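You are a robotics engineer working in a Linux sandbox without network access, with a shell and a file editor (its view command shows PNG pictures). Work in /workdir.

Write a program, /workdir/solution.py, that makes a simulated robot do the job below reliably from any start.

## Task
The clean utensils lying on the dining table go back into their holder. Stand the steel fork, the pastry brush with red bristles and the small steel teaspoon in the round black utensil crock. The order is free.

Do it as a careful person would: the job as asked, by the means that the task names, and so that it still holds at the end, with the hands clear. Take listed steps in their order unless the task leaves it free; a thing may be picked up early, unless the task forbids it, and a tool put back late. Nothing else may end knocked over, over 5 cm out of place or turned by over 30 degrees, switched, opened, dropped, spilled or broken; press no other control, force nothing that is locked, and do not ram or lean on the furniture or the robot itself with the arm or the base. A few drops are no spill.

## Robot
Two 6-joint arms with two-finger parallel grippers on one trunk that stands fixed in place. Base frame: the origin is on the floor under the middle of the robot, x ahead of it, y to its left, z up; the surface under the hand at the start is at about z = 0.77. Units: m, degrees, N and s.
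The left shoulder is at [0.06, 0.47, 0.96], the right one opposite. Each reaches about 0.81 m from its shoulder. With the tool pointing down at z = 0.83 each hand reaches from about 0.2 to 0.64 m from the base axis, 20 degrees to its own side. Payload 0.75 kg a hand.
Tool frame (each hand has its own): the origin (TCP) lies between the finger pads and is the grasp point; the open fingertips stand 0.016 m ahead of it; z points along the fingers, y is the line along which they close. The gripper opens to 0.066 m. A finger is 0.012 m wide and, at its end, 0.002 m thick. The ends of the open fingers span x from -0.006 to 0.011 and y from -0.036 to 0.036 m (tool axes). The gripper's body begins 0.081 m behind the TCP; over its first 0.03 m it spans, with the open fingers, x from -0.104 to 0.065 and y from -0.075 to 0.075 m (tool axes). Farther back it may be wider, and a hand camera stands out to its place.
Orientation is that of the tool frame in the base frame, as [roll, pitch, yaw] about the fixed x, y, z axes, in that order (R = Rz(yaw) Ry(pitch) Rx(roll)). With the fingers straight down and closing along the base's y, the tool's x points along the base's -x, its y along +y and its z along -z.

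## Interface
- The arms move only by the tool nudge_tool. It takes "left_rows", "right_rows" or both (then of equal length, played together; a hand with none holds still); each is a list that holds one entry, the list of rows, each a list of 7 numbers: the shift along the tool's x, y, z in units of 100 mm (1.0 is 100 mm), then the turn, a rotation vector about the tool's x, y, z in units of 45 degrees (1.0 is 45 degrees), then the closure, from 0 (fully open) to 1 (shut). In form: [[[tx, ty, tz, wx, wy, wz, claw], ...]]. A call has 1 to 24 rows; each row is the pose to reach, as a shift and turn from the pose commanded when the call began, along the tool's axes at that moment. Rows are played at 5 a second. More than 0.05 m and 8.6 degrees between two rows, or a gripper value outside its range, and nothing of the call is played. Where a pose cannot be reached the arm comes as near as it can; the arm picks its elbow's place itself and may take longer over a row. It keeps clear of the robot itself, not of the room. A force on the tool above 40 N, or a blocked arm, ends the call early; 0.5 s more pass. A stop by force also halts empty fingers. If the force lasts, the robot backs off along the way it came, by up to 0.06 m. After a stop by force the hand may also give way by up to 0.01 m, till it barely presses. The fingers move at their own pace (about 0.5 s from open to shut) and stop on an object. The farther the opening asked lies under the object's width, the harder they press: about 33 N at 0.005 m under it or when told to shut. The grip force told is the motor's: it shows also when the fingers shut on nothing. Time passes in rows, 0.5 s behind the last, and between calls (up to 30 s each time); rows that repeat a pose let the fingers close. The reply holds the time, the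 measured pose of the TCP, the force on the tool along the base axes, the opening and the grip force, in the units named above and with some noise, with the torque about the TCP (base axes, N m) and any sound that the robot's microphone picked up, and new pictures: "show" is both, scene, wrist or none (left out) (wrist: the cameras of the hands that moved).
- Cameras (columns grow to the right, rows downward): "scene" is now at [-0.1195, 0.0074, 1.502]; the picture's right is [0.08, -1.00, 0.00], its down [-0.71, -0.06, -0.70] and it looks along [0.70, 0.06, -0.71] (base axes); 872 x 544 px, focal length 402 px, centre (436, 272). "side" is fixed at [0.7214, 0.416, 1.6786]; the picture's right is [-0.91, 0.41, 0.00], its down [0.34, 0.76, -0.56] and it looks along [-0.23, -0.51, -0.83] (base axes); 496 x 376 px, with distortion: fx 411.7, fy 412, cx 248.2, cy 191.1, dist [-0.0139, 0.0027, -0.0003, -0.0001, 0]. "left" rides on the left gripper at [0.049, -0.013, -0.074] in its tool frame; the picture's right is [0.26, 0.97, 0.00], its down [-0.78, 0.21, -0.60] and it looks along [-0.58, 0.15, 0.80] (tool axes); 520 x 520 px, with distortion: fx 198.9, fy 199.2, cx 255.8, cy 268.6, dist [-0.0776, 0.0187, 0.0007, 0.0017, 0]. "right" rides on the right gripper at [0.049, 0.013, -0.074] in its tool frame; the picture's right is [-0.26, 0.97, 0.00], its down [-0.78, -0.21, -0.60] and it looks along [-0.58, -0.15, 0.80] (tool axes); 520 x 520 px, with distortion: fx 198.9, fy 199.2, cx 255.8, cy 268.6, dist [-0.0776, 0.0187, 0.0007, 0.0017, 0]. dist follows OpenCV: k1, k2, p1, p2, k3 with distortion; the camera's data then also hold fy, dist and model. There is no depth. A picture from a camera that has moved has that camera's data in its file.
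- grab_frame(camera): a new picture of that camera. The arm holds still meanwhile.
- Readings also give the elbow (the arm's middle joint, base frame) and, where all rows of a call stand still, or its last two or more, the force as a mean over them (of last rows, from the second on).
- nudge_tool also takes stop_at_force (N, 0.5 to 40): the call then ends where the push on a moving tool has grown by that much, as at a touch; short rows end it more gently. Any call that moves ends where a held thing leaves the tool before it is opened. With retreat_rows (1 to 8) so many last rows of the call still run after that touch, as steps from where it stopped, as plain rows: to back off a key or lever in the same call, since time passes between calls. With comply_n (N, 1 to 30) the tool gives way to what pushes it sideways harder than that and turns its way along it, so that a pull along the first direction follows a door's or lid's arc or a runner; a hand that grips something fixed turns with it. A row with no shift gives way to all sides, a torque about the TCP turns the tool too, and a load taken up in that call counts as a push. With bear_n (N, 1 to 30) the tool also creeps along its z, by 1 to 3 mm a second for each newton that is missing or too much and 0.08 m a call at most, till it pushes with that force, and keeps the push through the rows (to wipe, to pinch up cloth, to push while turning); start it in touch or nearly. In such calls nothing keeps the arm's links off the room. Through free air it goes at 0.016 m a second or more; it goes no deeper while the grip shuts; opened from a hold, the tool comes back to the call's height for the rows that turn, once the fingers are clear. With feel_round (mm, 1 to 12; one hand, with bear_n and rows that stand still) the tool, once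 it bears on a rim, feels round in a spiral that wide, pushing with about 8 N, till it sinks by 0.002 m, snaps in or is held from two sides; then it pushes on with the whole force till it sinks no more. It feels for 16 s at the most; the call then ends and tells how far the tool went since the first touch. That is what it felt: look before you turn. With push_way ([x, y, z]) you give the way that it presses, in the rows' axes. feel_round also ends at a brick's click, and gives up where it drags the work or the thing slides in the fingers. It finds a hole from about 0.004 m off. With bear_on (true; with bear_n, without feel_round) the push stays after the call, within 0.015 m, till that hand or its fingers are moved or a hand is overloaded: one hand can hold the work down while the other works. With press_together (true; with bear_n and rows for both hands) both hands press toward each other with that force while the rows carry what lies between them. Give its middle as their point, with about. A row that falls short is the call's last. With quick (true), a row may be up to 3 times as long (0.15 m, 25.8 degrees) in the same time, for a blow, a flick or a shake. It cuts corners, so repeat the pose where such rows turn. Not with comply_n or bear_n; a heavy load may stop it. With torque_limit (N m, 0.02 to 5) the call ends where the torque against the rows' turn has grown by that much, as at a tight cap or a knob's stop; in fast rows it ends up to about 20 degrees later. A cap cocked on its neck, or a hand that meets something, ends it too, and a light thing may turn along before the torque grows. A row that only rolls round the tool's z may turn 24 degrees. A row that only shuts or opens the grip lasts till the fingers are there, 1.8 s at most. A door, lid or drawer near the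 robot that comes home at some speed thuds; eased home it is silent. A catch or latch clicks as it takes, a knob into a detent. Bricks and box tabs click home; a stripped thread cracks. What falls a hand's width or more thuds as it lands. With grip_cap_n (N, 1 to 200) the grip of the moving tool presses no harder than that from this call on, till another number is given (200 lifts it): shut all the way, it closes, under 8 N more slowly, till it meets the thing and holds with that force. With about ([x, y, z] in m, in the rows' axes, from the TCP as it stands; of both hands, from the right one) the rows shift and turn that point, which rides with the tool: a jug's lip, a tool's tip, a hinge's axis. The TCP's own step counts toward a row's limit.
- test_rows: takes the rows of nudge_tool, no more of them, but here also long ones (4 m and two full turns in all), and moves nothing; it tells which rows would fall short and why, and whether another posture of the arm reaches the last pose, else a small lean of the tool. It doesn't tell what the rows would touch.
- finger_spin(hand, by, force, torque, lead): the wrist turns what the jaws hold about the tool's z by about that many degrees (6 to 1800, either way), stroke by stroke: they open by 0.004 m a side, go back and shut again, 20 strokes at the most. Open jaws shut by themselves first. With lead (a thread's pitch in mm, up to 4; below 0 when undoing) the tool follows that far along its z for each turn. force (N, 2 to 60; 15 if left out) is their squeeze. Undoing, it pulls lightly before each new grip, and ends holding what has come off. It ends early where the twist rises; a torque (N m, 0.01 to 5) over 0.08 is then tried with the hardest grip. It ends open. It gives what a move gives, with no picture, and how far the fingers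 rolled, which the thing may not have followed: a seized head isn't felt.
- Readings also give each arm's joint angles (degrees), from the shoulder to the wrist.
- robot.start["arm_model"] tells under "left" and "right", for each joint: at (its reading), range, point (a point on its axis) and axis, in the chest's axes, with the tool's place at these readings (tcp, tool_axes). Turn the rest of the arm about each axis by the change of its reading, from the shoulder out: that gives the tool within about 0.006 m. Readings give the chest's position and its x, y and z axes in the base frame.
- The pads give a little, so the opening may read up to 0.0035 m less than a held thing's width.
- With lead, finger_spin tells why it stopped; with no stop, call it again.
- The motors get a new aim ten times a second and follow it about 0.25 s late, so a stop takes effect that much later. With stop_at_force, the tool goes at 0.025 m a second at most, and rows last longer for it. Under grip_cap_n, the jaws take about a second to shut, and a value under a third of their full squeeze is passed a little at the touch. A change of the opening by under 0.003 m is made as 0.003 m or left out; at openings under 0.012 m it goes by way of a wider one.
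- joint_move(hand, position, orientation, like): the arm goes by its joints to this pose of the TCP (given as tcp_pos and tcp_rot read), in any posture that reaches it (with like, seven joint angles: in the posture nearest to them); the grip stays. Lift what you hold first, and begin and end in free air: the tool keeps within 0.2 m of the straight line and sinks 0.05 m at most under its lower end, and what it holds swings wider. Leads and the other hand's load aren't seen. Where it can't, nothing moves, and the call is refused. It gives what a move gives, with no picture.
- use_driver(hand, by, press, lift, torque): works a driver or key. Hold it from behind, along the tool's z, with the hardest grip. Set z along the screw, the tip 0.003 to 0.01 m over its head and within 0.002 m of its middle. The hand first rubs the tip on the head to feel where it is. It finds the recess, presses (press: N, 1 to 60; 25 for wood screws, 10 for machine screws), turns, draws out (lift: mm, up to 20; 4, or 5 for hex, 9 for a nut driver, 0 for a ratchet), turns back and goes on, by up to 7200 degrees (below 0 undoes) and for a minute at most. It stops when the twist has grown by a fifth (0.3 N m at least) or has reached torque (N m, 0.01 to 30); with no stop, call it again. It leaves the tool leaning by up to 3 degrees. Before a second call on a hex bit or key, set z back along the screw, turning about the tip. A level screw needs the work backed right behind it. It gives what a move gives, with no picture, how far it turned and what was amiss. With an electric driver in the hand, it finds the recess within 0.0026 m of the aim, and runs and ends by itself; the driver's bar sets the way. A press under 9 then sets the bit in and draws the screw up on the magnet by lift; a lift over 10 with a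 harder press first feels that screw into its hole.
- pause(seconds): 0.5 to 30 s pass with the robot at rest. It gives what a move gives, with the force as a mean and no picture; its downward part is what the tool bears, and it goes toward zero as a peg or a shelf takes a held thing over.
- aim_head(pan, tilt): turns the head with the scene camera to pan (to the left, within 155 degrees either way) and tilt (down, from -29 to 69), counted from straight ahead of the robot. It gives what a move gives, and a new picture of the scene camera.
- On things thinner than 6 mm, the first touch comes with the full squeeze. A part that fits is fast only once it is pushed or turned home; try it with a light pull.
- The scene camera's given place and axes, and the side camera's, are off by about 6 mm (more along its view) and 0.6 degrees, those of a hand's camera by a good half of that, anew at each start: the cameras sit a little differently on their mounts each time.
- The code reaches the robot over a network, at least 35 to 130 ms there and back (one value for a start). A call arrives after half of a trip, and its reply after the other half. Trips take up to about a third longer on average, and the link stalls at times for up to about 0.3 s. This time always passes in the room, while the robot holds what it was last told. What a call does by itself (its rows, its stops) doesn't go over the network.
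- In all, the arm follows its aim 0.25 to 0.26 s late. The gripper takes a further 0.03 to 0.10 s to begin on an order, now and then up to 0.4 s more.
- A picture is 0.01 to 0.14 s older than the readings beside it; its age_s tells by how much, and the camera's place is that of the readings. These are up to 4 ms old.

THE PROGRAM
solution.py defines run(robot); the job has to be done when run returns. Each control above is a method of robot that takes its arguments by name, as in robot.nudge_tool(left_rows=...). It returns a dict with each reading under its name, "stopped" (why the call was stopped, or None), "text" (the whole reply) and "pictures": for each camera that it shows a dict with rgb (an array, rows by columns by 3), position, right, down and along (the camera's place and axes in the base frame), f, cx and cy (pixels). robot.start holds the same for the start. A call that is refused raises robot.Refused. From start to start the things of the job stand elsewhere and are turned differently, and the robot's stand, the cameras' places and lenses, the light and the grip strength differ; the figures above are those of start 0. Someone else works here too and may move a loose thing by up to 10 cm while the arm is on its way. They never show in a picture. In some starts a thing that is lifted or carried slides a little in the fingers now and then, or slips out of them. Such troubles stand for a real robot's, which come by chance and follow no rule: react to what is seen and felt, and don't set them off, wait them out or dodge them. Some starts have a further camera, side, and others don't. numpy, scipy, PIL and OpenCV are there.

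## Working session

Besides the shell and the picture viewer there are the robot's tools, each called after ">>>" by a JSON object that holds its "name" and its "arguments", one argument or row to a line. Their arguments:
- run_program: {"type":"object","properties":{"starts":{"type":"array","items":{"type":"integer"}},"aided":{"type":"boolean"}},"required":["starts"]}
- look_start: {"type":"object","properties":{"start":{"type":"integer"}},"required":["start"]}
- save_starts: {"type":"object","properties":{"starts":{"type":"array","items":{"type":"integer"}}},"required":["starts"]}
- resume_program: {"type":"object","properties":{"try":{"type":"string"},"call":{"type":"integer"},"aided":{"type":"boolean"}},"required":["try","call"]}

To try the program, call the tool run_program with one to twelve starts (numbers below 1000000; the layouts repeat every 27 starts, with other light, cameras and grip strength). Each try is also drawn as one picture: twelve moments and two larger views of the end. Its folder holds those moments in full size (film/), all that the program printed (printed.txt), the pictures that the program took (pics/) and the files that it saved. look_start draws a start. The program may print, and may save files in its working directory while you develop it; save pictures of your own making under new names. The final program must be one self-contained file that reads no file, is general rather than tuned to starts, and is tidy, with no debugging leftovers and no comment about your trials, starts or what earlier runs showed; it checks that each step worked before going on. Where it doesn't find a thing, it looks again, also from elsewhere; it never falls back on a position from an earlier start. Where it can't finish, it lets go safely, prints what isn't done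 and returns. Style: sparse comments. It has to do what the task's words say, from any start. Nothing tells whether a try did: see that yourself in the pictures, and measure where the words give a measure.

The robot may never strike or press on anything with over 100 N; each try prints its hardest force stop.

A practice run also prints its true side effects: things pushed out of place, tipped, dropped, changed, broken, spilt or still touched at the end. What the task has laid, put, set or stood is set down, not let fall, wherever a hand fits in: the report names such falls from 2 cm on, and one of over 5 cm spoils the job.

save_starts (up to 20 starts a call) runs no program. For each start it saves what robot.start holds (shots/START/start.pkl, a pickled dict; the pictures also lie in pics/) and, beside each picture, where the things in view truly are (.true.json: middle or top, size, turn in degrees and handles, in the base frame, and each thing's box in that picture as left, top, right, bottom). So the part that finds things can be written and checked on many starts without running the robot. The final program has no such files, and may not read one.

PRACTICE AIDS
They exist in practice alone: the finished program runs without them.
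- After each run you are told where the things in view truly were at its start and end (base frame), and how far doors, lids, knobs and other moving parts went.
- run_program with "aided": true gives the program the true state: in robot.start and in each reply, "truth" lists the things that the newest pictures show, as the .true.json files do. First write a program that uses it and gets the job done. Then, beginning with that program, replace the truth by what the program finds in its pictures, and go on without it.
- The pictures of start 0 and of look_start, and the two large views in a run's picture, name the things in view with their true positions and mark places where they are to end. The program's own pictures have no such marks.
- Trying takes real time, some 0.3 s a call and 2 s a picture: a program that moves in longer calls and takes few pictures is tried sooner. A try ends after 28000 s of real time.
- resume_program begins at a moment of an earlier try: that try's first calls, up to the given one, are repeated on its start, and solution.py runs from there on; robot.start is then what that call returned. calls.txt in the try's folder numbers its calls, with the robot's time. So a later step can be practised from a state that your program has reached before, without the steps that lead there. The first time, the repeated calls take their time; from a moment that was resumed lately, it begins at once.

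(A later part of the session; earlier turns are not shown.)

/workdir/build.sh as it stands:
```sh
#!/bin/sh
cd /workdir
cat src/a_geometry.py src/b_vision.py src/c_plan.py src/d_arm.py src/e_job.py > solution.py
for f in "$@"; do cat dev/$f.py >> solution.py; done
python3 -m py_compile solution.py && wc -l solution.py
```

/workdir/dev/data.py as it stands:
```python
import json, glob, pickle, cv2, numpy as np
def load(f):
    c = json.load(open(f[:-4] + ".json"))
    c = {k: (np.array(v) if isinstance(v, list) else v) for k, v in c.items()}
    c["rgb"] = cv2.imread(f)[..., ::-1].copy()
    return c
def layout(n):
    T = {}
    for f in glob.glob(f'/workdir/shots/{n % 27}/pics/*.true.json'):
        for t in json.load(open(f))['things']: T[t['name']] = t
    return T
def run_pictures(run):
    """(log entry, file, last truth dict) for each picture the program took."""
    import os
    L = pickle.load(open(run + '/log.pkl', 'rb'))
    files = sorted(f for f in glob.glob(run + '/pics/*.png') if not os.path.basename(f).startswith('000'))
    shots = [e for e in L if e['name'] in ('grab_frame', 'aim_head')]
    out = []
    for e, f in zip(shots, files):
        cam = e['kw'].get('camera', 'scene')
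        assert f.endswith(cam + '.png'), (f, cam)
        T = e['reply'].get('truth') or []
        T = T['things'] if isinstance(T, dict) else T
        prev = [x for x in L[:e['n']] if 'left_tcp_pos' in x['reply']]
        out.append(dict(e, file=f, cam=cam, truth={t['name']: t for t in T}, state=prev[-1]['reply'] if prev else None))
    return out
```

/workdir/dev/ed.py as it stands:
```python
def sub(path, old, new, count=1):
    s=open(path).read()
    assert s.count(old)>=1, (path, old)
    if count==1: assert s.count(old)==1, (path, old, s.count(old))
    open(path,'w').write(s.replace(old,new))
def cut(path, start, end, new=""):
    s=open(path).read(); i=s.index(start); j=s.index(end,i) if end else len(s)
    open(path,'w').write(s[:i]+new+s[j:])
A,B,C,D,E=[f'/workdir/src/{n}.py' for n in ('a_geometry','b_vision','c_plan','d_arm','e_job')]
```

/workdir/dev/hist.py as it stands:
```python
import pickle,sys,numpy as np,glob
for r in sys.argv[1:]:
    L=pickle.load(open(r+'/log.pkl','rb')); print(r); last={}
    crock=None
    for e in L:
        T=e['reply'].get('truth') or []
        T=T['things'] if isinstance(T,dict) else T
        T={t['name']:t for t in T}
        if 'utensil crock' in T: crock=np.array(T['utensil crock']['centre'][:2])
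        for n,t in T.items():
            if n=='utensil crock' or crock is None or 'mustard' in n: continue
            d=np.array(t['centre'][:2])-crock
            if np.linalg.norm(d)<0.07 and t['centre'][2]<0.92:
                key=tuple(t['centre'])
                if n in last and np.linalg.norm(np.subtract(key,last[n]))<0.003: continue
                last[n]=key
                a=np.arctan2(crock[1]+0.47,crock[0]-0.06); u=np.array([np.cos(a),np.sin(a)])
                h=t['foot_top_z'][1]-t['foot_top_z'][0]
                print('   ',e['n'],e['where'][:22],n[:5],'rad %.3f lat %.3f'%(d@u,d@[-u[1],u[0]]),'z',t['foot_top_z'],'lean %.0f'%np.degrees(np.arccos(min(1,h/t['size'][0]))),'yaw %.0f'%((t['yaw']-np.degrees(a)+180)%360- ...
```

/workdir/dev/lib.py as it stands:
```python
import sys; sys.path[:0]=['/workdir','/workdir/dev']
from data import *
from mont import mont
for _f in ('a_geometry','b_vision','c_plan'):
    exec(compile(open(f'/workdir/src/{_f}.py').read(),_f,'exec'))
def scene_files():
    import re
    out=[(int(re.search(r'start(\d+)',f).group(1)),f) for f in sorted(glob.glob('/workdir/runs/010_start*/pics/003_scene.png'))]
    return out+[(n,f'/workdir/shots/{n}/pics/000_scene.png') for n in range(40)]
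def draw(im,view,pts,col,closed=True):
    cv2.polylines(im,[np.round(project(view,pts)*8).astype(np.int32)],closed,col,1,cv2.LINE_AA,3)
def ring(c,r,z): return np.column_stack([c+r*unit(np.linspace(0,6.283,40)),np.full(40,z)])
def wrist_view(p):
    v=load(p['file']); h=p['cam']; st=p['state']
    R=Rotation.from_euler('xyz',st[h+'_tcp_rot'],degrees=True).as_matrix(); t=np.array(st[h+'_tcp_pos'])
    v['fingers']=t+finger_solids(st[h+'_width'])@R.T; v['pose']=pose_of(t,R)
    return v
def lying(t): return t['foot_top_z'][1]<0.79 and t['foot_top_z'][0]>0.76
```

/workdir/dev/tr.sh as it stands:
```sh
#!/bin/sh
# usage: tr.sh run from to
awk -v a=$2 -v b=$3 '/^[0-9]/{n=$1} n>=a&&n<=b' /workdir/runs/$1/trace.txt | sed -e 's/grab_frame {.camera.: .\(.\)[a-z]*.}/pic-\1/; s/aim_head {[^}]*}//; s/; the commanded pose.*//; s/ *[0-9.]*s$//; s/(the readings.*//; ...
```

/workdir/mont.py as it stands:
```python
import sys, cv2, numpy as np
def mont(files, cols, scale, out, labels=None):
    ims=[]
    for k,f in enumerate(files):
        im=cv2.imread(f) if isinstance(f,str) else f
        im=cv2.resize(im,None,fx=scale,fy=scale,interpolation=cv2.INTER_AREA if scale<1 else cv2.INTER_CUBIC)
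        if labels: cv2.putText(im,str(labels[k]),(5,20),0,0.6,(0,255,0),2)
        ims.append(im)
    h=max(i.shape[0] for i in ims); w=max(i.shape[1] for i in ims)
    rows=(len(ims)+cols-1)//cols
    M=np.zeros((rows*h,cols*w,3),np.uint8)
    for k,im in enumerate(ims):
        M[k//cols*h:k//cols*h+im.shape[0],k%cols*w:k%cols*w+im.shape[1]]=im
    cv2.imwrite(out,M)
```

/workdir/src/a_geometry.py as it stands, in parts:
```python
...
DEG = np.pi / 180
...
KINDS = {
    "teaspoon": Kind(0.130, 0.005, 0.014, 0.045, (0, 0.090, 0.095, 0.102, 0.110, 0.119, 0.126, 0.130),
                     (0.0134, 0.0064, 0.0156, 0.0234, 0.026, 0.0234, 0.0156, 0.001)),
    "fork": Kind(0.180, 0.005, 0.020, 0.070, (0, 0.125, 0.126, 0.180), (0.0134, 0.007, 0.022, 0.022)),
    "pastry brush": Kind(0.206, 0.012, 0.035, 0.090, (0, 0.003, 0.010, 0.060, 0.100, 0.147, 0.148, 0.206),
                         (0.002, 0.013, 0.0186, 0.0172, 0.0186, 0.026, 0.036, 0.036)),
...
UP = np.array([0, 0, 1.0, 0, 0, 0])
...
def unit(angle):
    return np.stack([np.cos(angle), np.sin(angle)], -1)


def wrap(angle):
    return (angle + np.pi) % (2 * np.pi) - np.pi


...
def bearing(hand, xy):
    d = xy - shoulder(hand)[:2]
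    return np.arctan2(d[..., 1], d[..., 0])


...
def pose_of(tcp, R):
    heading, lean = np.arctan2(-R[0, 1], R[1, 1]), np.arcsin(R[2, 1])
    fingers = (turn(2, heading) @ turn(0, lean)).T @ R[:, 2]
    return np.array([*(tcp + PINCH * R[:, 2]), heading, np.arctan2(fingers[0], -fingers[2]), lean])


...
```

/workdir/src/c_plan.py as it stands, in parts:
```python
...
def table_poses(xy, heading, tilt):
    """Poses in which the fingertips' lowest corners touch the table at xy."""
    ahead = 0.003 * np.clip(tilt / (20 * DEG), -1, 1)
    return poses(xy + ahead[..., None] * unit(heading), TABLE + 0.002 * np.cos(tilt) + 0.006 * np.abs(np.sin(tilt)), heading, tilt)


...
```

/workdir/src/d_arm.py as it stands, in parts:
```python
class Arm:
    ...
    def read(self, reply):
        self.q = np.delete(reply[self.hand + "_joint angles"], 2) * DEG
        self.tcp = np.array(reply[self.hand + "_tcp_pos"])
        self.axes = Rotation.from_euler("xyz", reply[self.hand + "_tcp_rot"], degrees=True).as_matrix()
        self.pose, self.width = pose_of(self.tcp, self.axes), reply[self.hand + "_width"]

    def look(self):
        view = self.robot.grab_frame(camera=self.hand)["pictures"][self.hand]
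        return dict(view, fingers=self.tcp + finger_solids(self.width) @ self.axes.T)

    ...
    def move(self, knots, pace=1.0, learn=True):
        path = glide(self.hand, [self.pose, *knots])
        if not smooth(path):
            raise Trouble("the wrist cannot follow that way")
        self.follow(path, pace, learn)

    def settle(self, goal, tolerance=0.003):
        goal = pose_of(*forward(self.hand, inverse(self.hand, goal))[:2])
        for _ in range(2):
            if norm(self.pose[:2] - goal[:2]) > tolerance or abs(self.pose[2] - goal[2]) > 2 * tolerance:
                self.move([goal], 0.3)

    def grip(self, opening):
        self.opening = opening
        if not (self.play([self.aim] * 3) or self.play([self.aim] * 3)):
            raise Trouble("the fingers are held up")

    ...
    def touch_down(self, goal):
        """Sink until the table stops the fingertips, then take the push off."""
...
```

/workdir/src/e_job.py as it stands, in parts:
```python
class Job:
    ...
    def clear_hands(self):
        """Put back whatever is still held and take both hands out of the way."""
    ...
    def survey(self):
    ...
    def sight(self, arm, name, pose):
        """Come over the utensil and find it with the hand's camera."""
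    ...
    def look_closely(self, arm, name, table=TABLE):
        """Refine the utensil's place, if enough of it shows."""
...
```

```bash
cd /workdir && dev/tr.sh 020_start206 0 85; python3 dev/hist.py runs/020_start206
```

```text
1 survey te [0.767, 0.374, 0.772] y71 z[0.77, 0.775]
# survey [ 0.666 -0.143] {te(0.752 0.361 y68 s0.50) fo(0.470 0.000 y68 s0.55) pa(0.477 0.137 y173 s0.56)} 0.6795
# plan 19.7380 l c10.4 [0.7477 0.3431 0.7754 h18 t40] te in45.0 b50 op66 sl8 right None
2 advance>relay>pick>sight>travel l t37 r22 [0.7473 0.3421 0.8675] h18 t39.6 l0.2 F28 w0.0660 g0 miss [-0.5 -1. 2.1] 
3 advance>relay>pick>sight>look pic-l te [0.767, 0.374, 0.772] y71 z[0.77, 0.775]
# sight (0.763 0.378 y73 s0.51)
4 clear_hands>travel l t43 r22 [0.2711 0.4496 1.1189] h0 t0.4 l0.2 F6 w0.0660 g0 miss [ 1.1 -0.4 -1.1] 
5 clear_hands>rest_at>hop l t43 r0 [0.2703 0.4502 1.1190] h0 t0.2 l0.1 F4 w0.0660 g0
6 survey te [0.767, 0.374, 0.772] y71 z[0.77, 0.775]
# survey [ 0.666 -0.143] {te(0.752 0.361 y67 s0.51) fo(0.470 0.000 y68 s0.57) pa(0.476 0.137 y173 s0.55)} 0.6815
# plan 19.8536 l c11.9 [0.7351 0.3142 0.7751 h18 t35] te in13.5 b55 op66 sl7 right None
7 advance>relay>pick>sight>travel l t54 r22 [0.7340 0.3159 0.8651] h17 t34.7 l0.1 F36 w0.0660 g0 miss [-1.1 1.7 0. ] 
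8 advance>relay>pick>sight>look pic-l te [0.767, 0.374, 0.772] y71 z[0.77, 0.775]
# sight (0.761 0.377 y73 s0.52)
# refit l c17.2 [0.7673 0.3891 0.7754 h13 t40] te in76.5 b50 op66 sl4
9 advance>relay>pick>move l t59 r16 [0.7665 0.3918 0.8030] h13 t39.7 l0.2 F7 w0.0660 g0 miss [-0.8 2.7 -2.4] 
10 advance>relay>pick>look_closely>look pic-l te [0.767, 0.374, 0.772] y71 z[0.77, 0.775]
# closely (0.761 0.382 y73 s0.44)
# refit l c17.2 [0.7678 0.3931 0.7754 h13 t40] te in76.5 b50 op66 sl4
11 advance>relay>pick>settle>move l t60 r3 [0.7685 0.3935 0.7955] h13 t40.3 l-0.3 F5 w0.0660 g0 miss [0.8 0.3 2.1] 
12 advance>relay>pick>touch_down>move l t62 r4 [0.7683 0.3943 0.7812] h13 t40.1 l-0.0 F29 w0.0660 g0 miss [0.5 1.1 2.8] 
13 advance>relay>pick>touch_down l t63 r3 [0.7685 0.3944 0.7771] h13 t40.1 l-0.0 F26 w0.0660 g0
14 advance>relay>pick>touch_down l t64 r3 [0.7685 0.3943 0.7744] h13 t40.2 l-0.1 F29 w0.0660 g0
15 advance>relay>pick>touch_down l t65 r3 [0.7700 0.3942 0.7741] h13 t40.6 l-0.3 F29 w0.0660 g0
16 advance>relay>pick>touch_down l t66 r2 [0.7702 0.3943 0.7742] h13 t40.7 l-0.4 F6 w0.0660 g0
17 advance>relay>pick>look_closely>look pic-l te [0.768, 0.373, 0.772] y72 z[0.77, 0.775]
# closely (0.760 0.384 y74 s0.40)
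# touch -0.0006 -0.0039 -0.0012
18 advance>relay>pick>grip l t68 r3 [0.7701 0.3910 0.7749] h13 t40.9 l-0.4 F12 w0.0000 g24
19 clear_hands>grip l t69 r3 [0.7699 0.3947 0.7744] h13 t40.6 l-0.3 F10 w0.0299 g0
20 clear_hands>move l t71 r8 [0.7694 0.3936 0.8248] h13 t40.5 l-0.6 F21 w0.0299 g0 miss [-0.5 -1.1 0.4] 
21 clear_hands>travel l t76 r23 [0.2695 0.4509 1.1197] h0 t0.4 l0.2 F10 w0.0299 g0 miss [-0.5 0.9 -0.3] 
22 clear_hands>rest_at>hop l t77 r0 [0.2699 0.4509 1.1190] h0 t0.0 l0.3 F4 w0.0299 g0
23 survey te [0.768, 0.381, 0.772] y70 z[0.77, 0.775]
# survey [ 0.666 -0.143] {te(0.754 0.370 y67 s0.50) fo(0.470 0.000 y68 s0.57) pa(0.477 0.138 y172 s0.55)} 0.6829
# plan 20.3287 l c12.2 [0.7489 0.3527 0.7751 h17 t35] te in45.0 b55 op66 sl9 right None
24 advance>relay>pick>sight>travel l t88 r23 [0.7485 0.3527 0.8686] h17 t35.1 l0.0 F28 w0.0660 g0 miss [-0.3 0. 3.6] 
25 advance>relay>pick>sight>look pic-l te [0.768, 0.381, 0.772] y70 z[0.77, 0.775]
# sight (0.763 0.385 y72 s0.49)
# refit l c17.3 [0.7699 0.3968 0.7754 h12 t40] te in76.5 b50 op66 sl4
26 advance>relay>pick>move l t92 r14 [0.7690 0.3963 0.8031] h12 t39.7 l-0.1 F7 w0.0660 g0 miss [-0.9 -0.6 -2.3] 
27 advance>relay>pick>look_closely>look pic-l te [0.768, 0.381, 0.772] y70 z[0.77, 0.775]
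# closely (0.763 0.388 y70 s0.43)
# refit l c13.1 [0.7596 0.3700 0.7754 h20 t40] te in45.0 b50 op66 sl8
28 advance>relay>pick>settle>move l t95 r9 [0.7606 0.3706 0.7949] h21 t40.4 l-0.1 F31 w0.0660 g0 miss [1. 0.6 1.5] 
29 advance>relay>pick>touch_down>move l t96 r4 [0.7614 0.3689 0.7825] h20 t40.5 l-0.3 F17 w0.0660 g0 miss [ 1.8 -1.1 4.1] 
30 advance>relay>pick>touch_down l t97 r3 [0.7609 0.3690 0.7784] h20 t40.5 l-0.3 F18 w0.0660 g0
31 advance>relay>pick>touch_down l t98 r3 [0.7612 0.3688 0.7756] h20 t40.6 l-0.4 F17 w0.0660 g0
32 advance>relay>pick>touch_down l t100 r3 [0.7618 0.3687 0.7755] h20 t40.8 l-0.4 F27 w0.0660 g0
33 advance>relay>pick>touch_down l t100 r2 [0.7616 0.3688 0.7755] h20 t40.9 l-0.2 F9 w0.0660 g0
34 advance>relay>pick>look_closely>look pic-l te [0.768, 0.381, 0.772] y70 z[0.77, 0.775]
# closely (0.760 0.385 y72 s0.39)
# touch 0.0033 -0.0038 0.0001
35 advance>relay>pick>grip l t102 r3 [0.7622 0.3722 0.7773] h21 t41.1 l-0.2 F17 w0.0000 g23
36 clear_hands>grip l t104 r3 [0.7621 0.3720 0.7767] h21 t41.0 l-0.4 F7 w0.0299 g0
37 clear_hands>move l t106 r8 [0.7620 0.3715 0.8255] h21 t41.0 l-0.5 F20 w0.0299 g0 miss [-0.1 -0.5 -1.2] 
38 clear_hands>travel l t111 r23 [0.2698 0.4495 1.1182] h0 t0.0 l0.1 F9 w0.0299 g0 miss [-0.2 -0.5 -1.8] 
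39 clear_hands>rest_at>hop l t112 r0 [0.2696 0.4500 1.1186] h0 t-0.1 l0.1 F3 w0.0299 g0
40 survey te [0.779, 0.366, 0.772] y33 z[0.77, 0.775]
# survey [ 0.665 -0.1425] {te(0.764 0.354 y33 s0.55) fo(0.470 0.000 y68 s0.56) pa(0.476 0.137 y173 s0.55)} 0.6804
# plan 12.0666 l c4.6 [0.7237 0.3264 0.7747 h3 t30] te in13.5 b60 op51 sl12 right None
41 advance>relay>pick>sight>travel l t122 r21 [0.7228 0.3277 0.8662] h3 t29.9 l0.1 F33 w0.0660 g0 miss [-0.9 1.3 1.4] 
42 advance>relay>pick>sight>look pic-l te [0.779, 0.366, 0.772] y33 z[0.77, 0.775]
# sight (0.770 0.370 y36 s0.56)
# refit l c6.4 [0.7311 0.3392 0.7747 h-4 t30] te in13.5 b60 op62 sl12
43 advance>relay>pick>move l t126 r9 [0.7306 0.3407 0.8052] h-4 t29.9 l0.1 F7 w0.0621 g0 miss [-0.5 1.5 0.4] 
44 advance>relay>pick>look_closely>look pic-l te [0.779, 0.366, 0.772] y33 z[0.77, 0.775]
# closely (0.768 0.368 y36 s0.48)
# refit l c6.3 [0.7295 0.3375 0.7747 h-4 t30] te in13.5 b60 op62 sl12
45 advance>relay>pick>settle>move l t127 r3 [0.7292 0.3373 0.7937] h-4 t30.0 l0.1 F10 w0.0621 g0 miss [-0.3 -0.2 0.9] 
46 advance>relay>pick>touch_down>move l t129 r4 [0.7291 0.3374 0.7786] h-4 t30.1 l0.1 F8 w0.0621 g0 miss [-0.4 -0.1 0.9] 
47 advance>relay>pick>touch_down l t130 r3 [0.7284 0.3376 0.7728] h-4 t29.9 l0.1 F6 w0.0621 g0
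48 advance>relay>pick>touch_down l t131 r3 [0.7287 0.3375 0.7706] h-4 t29.9 l0.1 F6 w0.0621 g0
49 advance>relay>pick>touch_down l t132 r3 [0.7292 0.3371 0.7702] h-4 t30.2 l0.0 F9 w0.0621 g0
50 advance>relay>pick>touch_down l t133 r2 [0.7292 0.3371 0.7701] h-4 t30.2 l0.1 F8 w0.0619 g0
51 advance>relay>pick>look_closely>look pic-l te [0.779, 0.366, 0.772] y33 z[0.77, 0.775]
# closely (0.770 0.367 y36 s0.43)
# touch -0.0013 0.0009 -0.0046
52 advance>relay>pick>grip l t135 r3 [0.7308 0.3463 0.7699] h-3 t30.2 l0.5 F8 w0.0000 g19
53 clear_hands>grip l t136 r3 [0.7288 0.3339 0.7702] h-4 t30.2 l0.2 F11 w0.0298 g0
54 clear_hands>move l t138 r8 [0.7274 0.3331 0.8165] h-4 t29.8 l0.1 F9 w0.0299 g0 miss [-1.4 -0.8 -3.7] 
55 clear_hands>travel l t144 r22 [0.2702 0.4496 1.1199] h0 t0.4 l0.1 F10 w0.0299 g0 miss [ 0.2 -0.4 -0.1] 
56 clear_hands>rest_at>hop l t144 r0 [0.2700 0.4498 1.1198] h0 t0.1 l0.1 F2 w0.0299 g0
57 survey te [0.787, 0.374, 0.772] y30 z[0.77, 0.775]
# survey [ 0.665 -0.1425] {te(0.770 0.362 y30 s0.56) fo(0.470 -0.000 y68 s0.56) pa(0.476 0.137 y173 s0.55)} 0.6847
# plan 0.7506 r c0.8 [0.4451 -0.0622 0.7739 h68 t20] fo in20.0 b70 op35 sl12 None None
58 advance>stand>pick>sight>travel r t154 r19 [0.4491 -0.0612 0.8732] h68 t20.9 l-1.0 F17 w0.0660 g0 miss [4. 1. 9.3] 
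59 advance>stand>pick>sight>look pic-r te [0.787, 0.374, 0.772] y30 z[0.77, 0.775]
# sight (0.471 0.008 y68 s0.42)
# refit r c0.7 [0.4460 -0.0538 0.7739 h68 t20] fo in20.0 b70 op35 sl12
60 advance>stand>pick>move r t157 r8 [0.4472 -0.0543 0.8065] h68 t20.2 l-0.5 F6 w0.0350 g0 miss [ 1.2 -0.5 2.5] 
61 advance>stand>pick>look_closely>look pic-r te [0.787, 0.374, 0.772] y30 z[0.77, 0.775]
# closely (0.474 0.006 y67 s0.38)
# refit r c0.7 [0.4485 -0.0562 0.7739 h67 t20] fo in20.0 b70 op35 sl12
62 advance>stand>pick>settle>move r t158 r3 [0.4492 -0.0570 0.7932] h67 t19.9 l-0.1 F5 w0.0350 g0 miss [ 0.6 -0.8 1.3] 
63 advance>stand>pick>touch_down>move r t160 r4 [0.4496 -0.0575 0.7783] h67 t19.9 l-0.2 F7 w0.0350 g0 miss [ 1.1 -1.3 1.4] 
64 advance>stand>pick>touch_down r t161 r3 [0.4499 -0.0574 0.7783] h67 t20.0 l-0.2 F13 w0.0352 g1
65 advance>stand>pick>touch_down r t162 r3 [0.4510 -0.0601 0.7786] h68 t19.4 l-0.8 F15 w0.0350 g0
66 advance>stand>pick>look_closely>look pic-r te [0.787, 0.374, 0.772] y30 z[0.77, 0.775]
# closely (0.474 0.002 y67 s0.38)
# touch 0.0012 -0.0034 0.0047
67 advance>stand>pick>grip r t163 r3 [0.4515 -0.0602 0.7786] h67 t19.4 l-0.8 F4 w0.0107 g32
68 advance>stand>pick>move r t165 r7 [0.4535 -0.0613 0.8209] h67 t19.1 l-0.9 F9 w0.0107 g32 miss [ 2.1 -1.2 2.3] 
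# release c0.7 [0.6916 -0.1130 0.9430 h-132 t-58] foot[3. 3.] head[43. 48.] fo in21.2 b71
69 advance>stand>travel r t170 r20 [0.4719 -0.0721 1.0853] h62 t20.9 l0.7 F26 w0.0107 g32
70 advance>stand>travel r t175 r20 [0.5356 -0.0741 1.0917] h3 t16.7 l29.1 F30 w0.0107 g32
71 advance>stand>travel r t179 r20 [0.6018 -0.0910 1.1055] h-76 t-28.6 l37.2 F13 w0.0107 g32
72 advance>stand>travel r t184 r20 [0.6640 -0.1281 1.1309] h-132 t-57.8 l-0.4 F3 w0.0107 g32 miss [0.1 2.1 1.2] 
73 advance>stand>crock_moved pic-s te [0.787, 0.374, 0.772] y30 z[0.77, 0.775]; fo [0.652, -0.133, 1.054] y-131 z[0.966, 1.142]
# crock [ 0.666 -0.1425] 0.6376
74 advance>stand>move r t187 r12 [0.6881 -0.1162 1.0270] h-132 t-58.1 l0.4 F6 w0.0107 g32 miss [0.1 0.7 9.3] 
75 advance>stand>look pic-r te [0.787, 0.374, 0.772] y30 z[0.77, 0.775]; fo [0.676, -0.12, 0.95] y-126 z[0.862, 1.038]
# rim None
76 advance>stand>crock_moved pic-s te [0.787, 0.374, 0.772] y30 z[0.77, 0.775]; fo [0.676, -0.12, 0.95] y-126 z[0.862, 1.038]
# crock [ 0.665 -0.1425] 0.6573
77 advance>stand>move r t190 r7 [0.6914 -0.1135 0.9697] h-132 t-57.8 l0.2 F7 w0.0107 g32 miss [-0.2 -0.6 2.5] 
78 advance>stand>look pic-r te [0.787, 0.374, 0.772] y30 z[0.77, 0.775]; fo [0.677, -0.117, 0.893] y-127 z[0.805, 0.981]
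# rim [ 0.6705 -0.131 0.9395]
# release c0.7 [0.6907 -0.1086 0.9430 h-132 t-58] foot[3. 3.] head[43. 48.] fo in21.2 b71
79 advance>stand>settle>move r t191 r3 [0.6909 -0.1092 0.9705] h-132 t-57.6 l0.4 F25 w0.0107 g32 miss [ 0.3 -0.6 3.7] 
80 advance>stand>move r t193 r9 [0.6902 -0.1082 0.9445] h-132 t-57.7 l-0.2 F6 w0.0107 g32 miss [-0.4 0.4 2. ] 
81 advance>stand>debug_look>look pic-r te [0.787, 0.374, 0.772] y30 z[0.77, 0.775]; fo [0.675, -0.111, 0.868] y-129 z[0.779, 0.956]
82 advance>stand>let_go>grip r t195 r3 [0.6900 -0.1077 0.9447] h-132 t-57.8 l-0.5 F4 w0.0218 g0
83 advance>stand>move r t199 r15 [0.6892 -0.1063 1.0463] h-132 t-57.9 l-0.4 F29 w0.0218 g0 miss [-0.8 1.4 1.5] 
84 clear_hands>travel r t202 r16 [0.4822 -0.2728 1.0866] h-67 t-30.3 l0.6 F14 w0.0218 g0
85 clear_hands>travel r t206 r16 [0.2675 -0.4467 1.1190] h1 t0.5 l0.9 F12 w0.0218 g0 miss [-2.5 3.3 -1. ] 
runs/020_start206
    77 advance>stand>move fork rad 0.026 lat 0.006 z [0.805, 0.981] lean 12 yaw -156 tilt 75
    79 advance>stand>settle>m fork rad 0.028 lat 0.009 z [0.806, 0.982] lean 12 yaw -155 tilt 75
    80 advance>stand>move fork rad 0.027 lat 0.012 z [0.779, 0.956] lean 10 yaw -158 tilt 75
    82 advance>stand>let_go>g fork rad 0.037 lat 0.010 z [0.774, 0.947] lean 16 yaw -167 tilt 73
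    130 advance>stand>settle>m pastr rad 0.021 lat -0.040 z [0.815, 1.021] lean 0 yaw 146 tilt 81
    131 advance>stand>move pastr rad 0.021 lat -0.040 z [0.797, 1.003] lean 0 yaw 143 tilt 82
    133 advance>stand>let_go>g pastr rad 0.028 lat -0.041 z [0.774, 0.978] lean 8 yaw 150 tilt 79
    186 advance>stand>move teasp rad -0.029 lat 0.022 z [0.846, 0.972] lean 14 yaw -27 tilt 109
    188 advance>stand>let_go>g teasp rad -0.023 lat 0.039 z [0.774, 0.905] lean 0 yaw -100 tilt 90
```

```bash
cd /workdir && cat > tmp/l1.py <<'E'
exec(open('/workdir/dev/lib.py').read())
rows=[]
for r in sorted(glob.glob('runs/01[3-6]_*')+glob.glob('runs/02*_*')):
    try: L=pickle.load(open(r+'/log.pkl','rb'))
    except: continue
    cur=None; last=None
    def pose(rep,h): 
        return pose_of(np.array(rep[h+'_tcp_pos']),Rotation.from_euler('xyz',rep[h+'_tcp_rot'],degrees=True).as_matrix())
    for e in L:
        d=e.get('data',{})
        if 'left_tcp_pos' in e['reply'] and e['name']!='grab_frame': prev,last=last,e['reply']
        if 'pick' not in e['where']: continue
        if d.get('sight') and d['sight'][0]:
            h=e['kw']['camera']; cur=dict(h=h,obs=[(pose(last,h),d['sight'][0])],name=None)
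        if cur and 'refit' in d: cur['g']=d['refit'][0]
        if cur and 'closely' in d: cur['obs'].append((pose(last,cur['h']),d['closely'][0]))
        if cur and e['where'].endswith('pick>grip') and 'g' in cur:
            h=cur['h']; p0,p1=pose(prev,h),pose(last,h); y=unit(p0[3]+np.pi/2); g=cur['g']; K=KINDS[g['hold']['name']]
            s=''
            A=[]
            for p,o in cur['obs']:
                pt=np.array(o['middle'])+(g['hold']['inset']-K.length/2)*unit(o['yaw'])
                n=unit(o['yaw']+np.pi/2); n=n*np.sign(n@y)
                A.append((p[2],(pt-p0[:2])@n,o['score']))
            A=np.array(A)
            lean1=np.degrees((A[1,1]-A[0,1])/(A[0,0]-A[1,0])); lean2=np.degrees((A[-1,1]-A[0,1])/(A[0,0]-A[-1,0]))
            drag=(p1[:2]-p0[:2])@y*1000
            rows.append((lean1,lean2,drag))
            print(r[5:],e['n'],h[0],g['hold']['name'][:2],'t%3.0f'%(p0[4]/DEG),'sk%3.0f'%(wrap(2*(p0[3]-cur['obs'][0][1]['yaw']))/2/DEG),'lean %5.1f %5.1f'%(lean1,lean2),'aside %5.1f'%(A[-1,1]*1e3),'drag %5.1f'%drag,'w%.1f g%.0f'%(last[h+'_width']*1e3,last[h+'_grip_force']),np.round(A[:,2],2))
            cur=None
R=np.array(rows); print(len(R),np.corrcoef(R.T), R.std(0))
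E
python3 tmp/l1.py
```

```text
016_start197 13 l te t  5 sk  0 lean   1.2   1.1 aside  -0.2 drag  -3.2 w11.2 g22 [0.59 0.62 0.6 ]
016_start197 37 r te t 30 sk -2 lean   7.4   7.6 aside   4.6 drag  -1.5 w10.8 g22 [0.46 0.37 0.33]
016_start197 68 r fo t-30 sk -2 lean  -2.8  -2.2 aside  -0.2 drag   0.6 w11.2 g22 [0.52 0.49 0.53]
016_start197 95 l pa t 15 sk  0 lean   0.4  -0.1 aside  -0.3 drag  -3.9 w16.6 g22 [0.6  0.51 0.37]
016_start201 15 l te t-35 sk-20 lean   1.9   2.3 aside   0.7 drag  -0.7 w10.9 g25 [0.6  0.54 0.49]
016_start201 39 r te t 31 sk  0 lean   0.8   0.8 aside  -1.6 drag  -0.3 w10.9 g25 [0.61 0.54 0.41]
016_start201 62 r te t 31 sk  1 lean   0.8   0.9 aside  -1.3 drag  -0.8 w10.9 g25 [0.61 0.54 0.41]
016_start201 77 r te t 25 sk -0 lean   0.4   0.6 aside   1.3 drag   0.0 w10.9 g25 [0.53 0.45 0.38]
016_start201 108 l fo t-15 sk  3 lean   0.5   0.6 aside   0.5 drag   0.2 w10.9 g25 [0.58 0.56 0.49]
016_start201 135 l pa t 16 sk  3 lean  -0.8  -0.8 aside  -0.5 drag   2.6 w16.4 g25 [0.62 0.58 0.52]
016_start201 152 l pa t-30 sk  3 lean   2.6   2.6 aside  -0.4 drag  -2.1 w16.1 g25 [0.61 0.62 0.6 ]
016_start204 26 l te t-25 sk -0 lean   2.0   2.2 aside   1.3 drag  -0.5 w10.8 g26 [0.5  0.5  0.43]
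016_start204 52 r te t 36 sk -3 lean  -0.0   0.6 aside   1.5 drag  -3.8 w11.1 g26 [0.53 0.43 0.37]
016_start204 81 r fo t-15 sk -0 lean   0.5   0.0 aside  -1.4 drag  -0.2 w10.8 g26 [0.6  0.54 0.49]
016_start204 109 r pa t-31 sk  0 lean  -0.2   0.1 aside   0.3 drag   0.6 w34.8 g26 [0.62 0.59 0.55]
016_start204 136 r pa t-20 sk -0 lean  -0.1  -0.3 aside  -1.8 drag   0.1 w16.5 g24 [0.59 0.58 0.46]
016_start206 74 r fo t-20 sk -0 lean   3.5   3.2 aside   0.8 drag  -4.9 w10.9 g32 [0.44 0.41 0.38]
016_start206 101 l pa t  0 sk  0 lean  -3.0  -3.1 aside  -1.7 drag   0.5 w18.0 g32 [0.57 0.62 0.54]
016_start206 130 r pa t 25 sk -1 lean  -3.8  -2.2 aside   1.4 drag   5.2 w16.7 g32 [0.46 0.4  0.38 0.37]
016_start207 14 l te t 21 sk -0 lean   2.3   2.2 aside  -1.5 drag  -0.9 w10.7 g33 [0.55 0.5  0.43]
016_start207 48 r te t-30 sk -1 lean   0.3   0.4 aside  -1.4 drag   0.2 w10.7 g34 [0.64 0.57 0.51]
016_start207 74 l fo t 31 sk -0 lean   1.6   1.5 aside   2.3 drag  -0.9 w25.8 g33 [0.55 0.51 0.43]
016_start207 91 l fo t-30 sk-10 lean  -1.1  -1.6 aside  -2.8 drag   0.1 w19.1 g33 [0.56 0.56 0.55]
016_start207 116 r fo t-20 sk -0 lean  -1.7  -1.0 aside   0.8 drag   0.2 w10.7 g33 [0.63 0.55 0.52]
016_start207 145 l pa t-25 sk -3 lean  -0.3  -0.4 aside   1.8 drag   0.0 w16.5 g33 [0.56 0.58 0.49]
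016_start208 14 l te t 15 sk  1 lean   3.3   2.9 aside   1.8 drag  -3.1 w10.7 g32 [0.59 0.58 0.54]
016_start208 48 l te t-20 sk  0 lean   2.3   2.3 aside   5.0 drag  -1.5 w10.7 g33 [0.56 0.54 0.41]
016_start208 103 l te t-21 sk -1 lean   1.9   2.2 aside   1.1 drag  -1.6 w10.7 g33 [0.57 0.55 0.5 ]
016_start208 129 r te t-35 sk -6 lean   3.6   3.5 aside   0.7 drag  -2.1 w10.9 g33 [0.59 0.53 0.48]
016_start208 156 r fo t 21 sk -4 lean  -2.3  -1.1 aside   1.6 drag   1.4 w10.9 g33 [0.58 0.48 0.45]
016_start208 197 l pa t 21 sk -0 lean   3.1   2.4 aside   2.0 drag  -1.3 w16.0 g33 [0.59 0.55 0.53]
016_start208 220 r pa t-26 sk -0 lean   1.9   2.3 aside   1.4 drag  -2.3 w16.0 g33 [0.53 0.5  0.48]
016_start213 15 l te t-15 sk -0 lean   2.3   2.6 aside   1.4 drag  -0.1 w10.8 g26 [0.58 0.57 0.56]
016_start213 50 r te t 25 sk -0 lean   1.1   1.8 aside   1.1 drag  -0.6 w10.8 g26 [0.59 0.58 0.52]
016_start213 114 l pa t -5 sk  0 lean   1.7   1.9 aside   1.5 drag  -0.6 w15.9 g26 [0.52 0.52 0.45]
016_start213 137 r pa t 31 sk  3 lean   0.6   0.7 aside   0.1 drag   3.4 w16.5 g26 [0.47 0.42 0.41]
016_start213 158 r pa t-31 sk -3 lean   0.6   0.1 aside   0.9 drag  -3.4 w15.9 g26 [0.52 0.5  0.47]
016_start216 14 l te t 10 sk -1 lean   4.0   4.2 aside   2.0 drag  -0.6 w10.9 g33 [0.48 0.46 0.45]
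016_start216 41 r te t 36 sk  0 lean   1.9   1.3 aside  -2.2 drag  -4.1 w10.9 g33 [0.57 0.52 0.45]
016_start216 71 r fo t-30 sk-10 lean   1.4   1.4 aside   1.8 drag  -1.0 w10.5 g33 [0.54 0.5  0.45]
016_start216 97 r fo t-25 sk -0 lean   2.3   2.6 aside   2.4 drag  -2.7 w10.9 g33 [0.63 0.59 0.54]
016_start216 125 r pa t-25 sk  0 lean  -2.1  -2.6 aside  -1.2 drag   0.9 w16.3 g32 [0.52 0.57 0.47]
020_start206 18 l te t 41 sk-60 lean   0.6   1.6 aside   6.5 drag  -3.1 w0.0 g24 [0.52 0.44 0.4 ]
020_start206 35 l te t 41 sk-52 lean   1.2   1.8 aside   6.2 drag   3.0 w0.0 g23 [0.49 0.43 0.39]
020_start206 52 l te t 30 sk-40 lean  -0.4  -0.9 aside   1.0 drag   9.2 w0.0 g19 [0.56 0.48 0.43]
020_start206 67 r fo t 19 sk -0 lean  -2.8  -2.2 aside   3.4 drag  -0.4 w10.7 g32 [0.42 0.38 0.38]
020_start206 98 l pa t  0 sk  0 lean  -3.2  -3.5 aside  -1.7 drag   1.2 w18.0 g32 [0.56 0.62 0.55]
020_start206 120 r pa t 20 sk -0 lean  -3.7  -2.6 aside   0.9 drag   4.8 w16.3 g32 [0.45 0.38 0.36]
020_start206 152 l te t-35 sk-20 lean   2.0   2.7 aside   2.7 drag  -4.7 w10.7 g32 [0.5  0.55 0.52]
020_start206 175 r te t 30 sk -1 lean  -2.8  -2.4 aside   0.0 drag   3.2 w10.9 g32 [0.5  0.47 0.43]
50 [[ 1.          0.97697009 -0.54180406]
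 [ 0.97697009  1.         -0.5161856 ]
 [-0.54180406 -0.5161856   1.        ]] [2.22534663 2.12160341 2.60711697]
```

```bash
cd /workdir && cat mont.py; python3 - <<'E'
exec(open('/workdir/dev/lib.py').read())
P=[p for p in run_pictures('runs/020_start206') if p['n'] in (17,34,51)]
ims=[cv2.resize(cv2.imread(p['file'])[60:420,80:440],None,fx=1.6,fy=1.6,interpolation=cv2.INTER_CUBIC) for p in P]
cv2.imwrite('tmp/m.png',np.hstack(ims))
E
```

```text
import sys, cv2, numpy as np
def mont(files, cols, scale, out, labels=None):
    ims=[]
    for k,f in enumerate(files):
        im=cv2.imread(f) if isinstance(f,str) else f
        im=cv2.resize(im,None,fx=scale,fy=scale,interpolation=cv2.INTER_AREA if scale<1 else cv2.INTER_CUBIC)
        if labels: cv2.putText(im,str(labels[k]),(5,20),0,0.6,(0,255,0),2)
        ims.append(im)
    h=max(i.shape[0] for i in ims); w=max(i.shape[1] for i in ims)
    rows=(len(ims)+cols-1)//cols
    M=np.zeros((rows*h,cols*w,3),np.uint8)
    for k,im in enumerate(ims):
        M[k//cols*h:k//cols*h+im.shape[0],k%cols*w:k%cols*w+im.shape[1]]=im
    cv2.imwrite(out,M)Traceback (most recent call last):
  File "<stdin>", line 2, in <module>
  File "/workdir/dev/data.py", line 21, in run_pictures
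    assert f.endswith(cam + '.png'), (f, cam)
           ~~~~~~~~~~^^^^^^^^^^^^^^
AssertionError: ('runs/020_start206/pics/017_scene.png', 'left')
```

View /workdir/tmp/m.png

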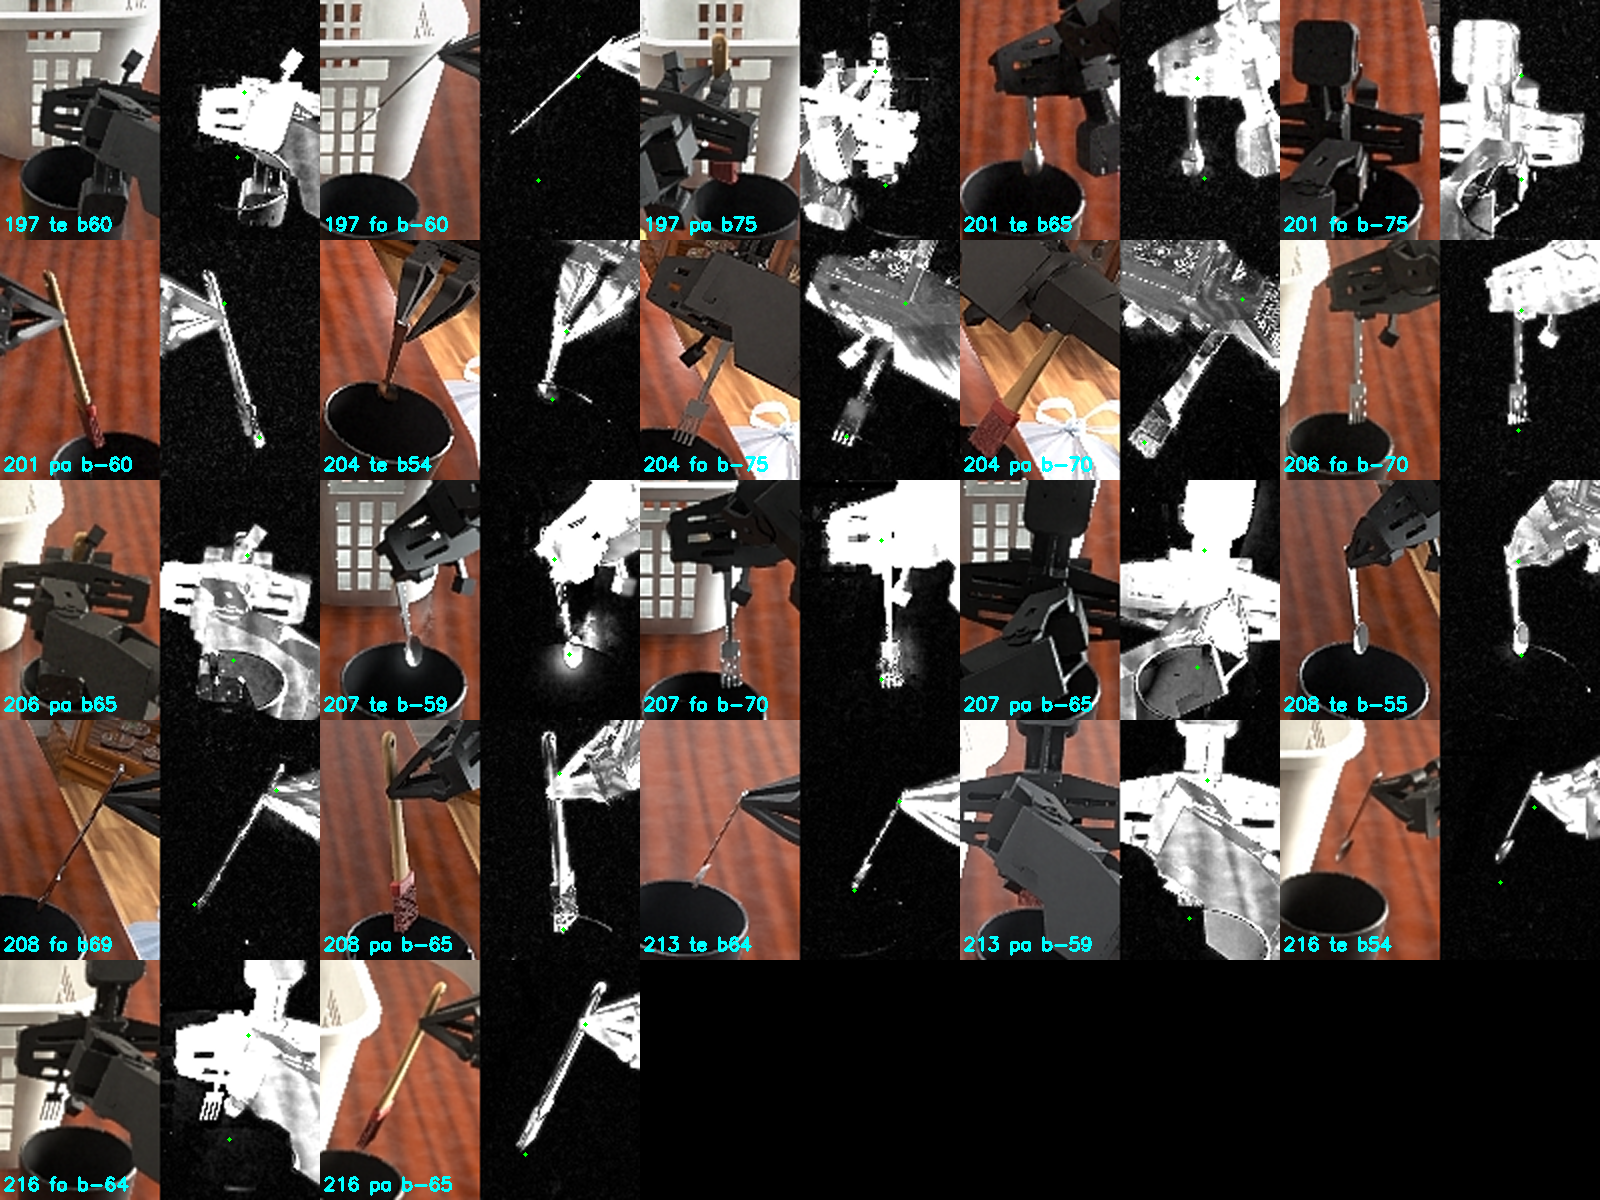

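```bash
cd /workdir && python3 - <<'E'
exec(open('/workdir/dev/ed.py').read())
sub('dev/data.py',"    out = []\n    for e, f in zip(shots, files):","    out = []\n    if len(files) > len(shots): files = files[-len(shots):]\n    for e, f in zip(shots, files):")
E
ls runs/020_start206/pics | head -12; python3 - <<'E'
exec(open('/workdir/dev/lib.py').read())
P=[p for p in run_pictures('runs/020_start206') if p['n'] in (17,34,51)]
ims=[cv2.resize(cv2.imread(p['file'])[60:420,80:440],None,fx=1.6,fy=1.6,interpolation=cv2.INTER_CUBIC) for p in P]
cv2.imwrite('tmp/m.png',np.hstack(ims))
E
```

```text
016_scene.json
016_scene.png
017_scene.json
017_scene.png
020_left.json
020_left.png
024_scene.json
024_scene.png
027_left.json
027_left.png
029_left.json
029_left.png
```

View /workdir/tmp/m.png

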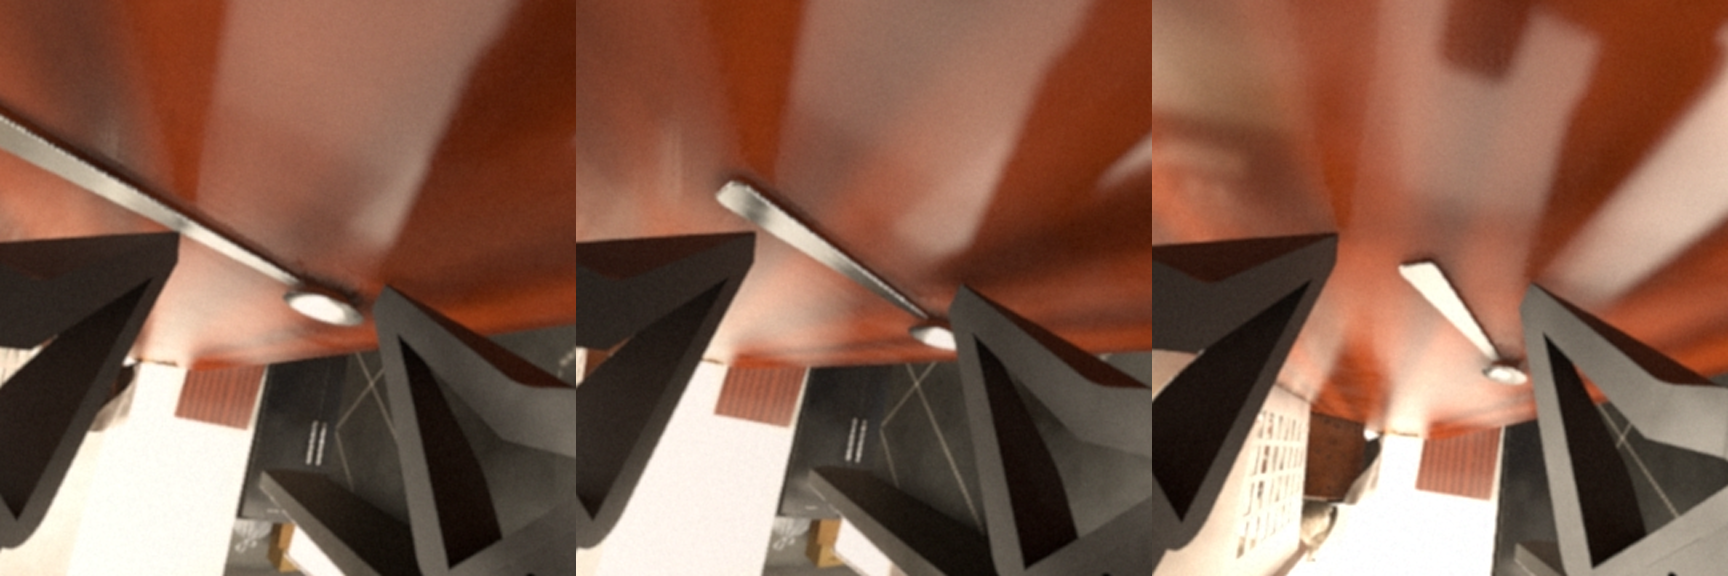

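```bash
cd /workdir && cat > dev/e10.py <<'E'


def _exp(robot):
    job = Job(robot)
    job.clear_hands(); job.survey()
    name = "teaspoon"; room = job.room; arm = job.arms["left"]
    for share, press, stroke in ((0.0, 0.008, -0.04), (0.38, 0.008, -0.04), (-0.35, 0.005, -0.04)):
        kind = KINDS[name]
        def goal():
            t = room.lying[name]
            xy = t.middle + share * kind.length * unit(t.yaw)
            return table_poses(xy, bearing("left", xy), np.array(38 * DEG)) + kind.height / 2 * UP
        job.sight(arm, name, goal())
        arm.opening = 0.036
        arm.move([goal() + 0.07 * UP, goal() + 0.025 * UP], 0.4)
        job.look_closely(arm, name)
        arm.grip(0)
        arm.settle(goal() + 0.018 * UP)
        arm.touch_down(goal())
        arm.look()
        start = arm.pose - press * UP
        arm.move([start, start + [*stroke * unit(start[3]), 0, 0, 0, 0]], 0.2, False)
        arm.look()
        arm.move([arm.pose + 0.08 * UP], 0.5, False)
        job.clear_hands(); job.survey()


_run = _exp
E
./build.sh harness e10
```

```text
1210 solution.py
```

>>> {"name": "resume_program", "arguments": {
  "try": "runs/016_start206",
  "call": 12,
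  "aided": true
}}

```text
start 206: the program ran to its end; ended at 130 s after 58 calls; force stops 0; side effects: none; picture: runs/021_start206/film.png
truly, at the start (base frame, m): teaspoon middle [0.708, 0.308, 0.772], turned 71.0 degrees; utensil crock middle [0.657, -0.135, 0.855], turned 13.0 degrees; pastry brush middle [0.476, 0.15, 0.776], turned 172.0 degrees; fork middle [0.473, 0.013, 0.772], turned 67.0 degrees
truly, at the end (base frame, m): teaspoon middle [0.767, 0.374, 0.772], turned 71.0 degrees; utensil crock middle [0.657, -0.135, 0.855], turned 13.0 degrees; pastry brush middle [0.476, 0.15, 0.776], turned 172.0 degrees; fork middle [0.473, 0.013, 0.772], turned 67.0 degrees
```

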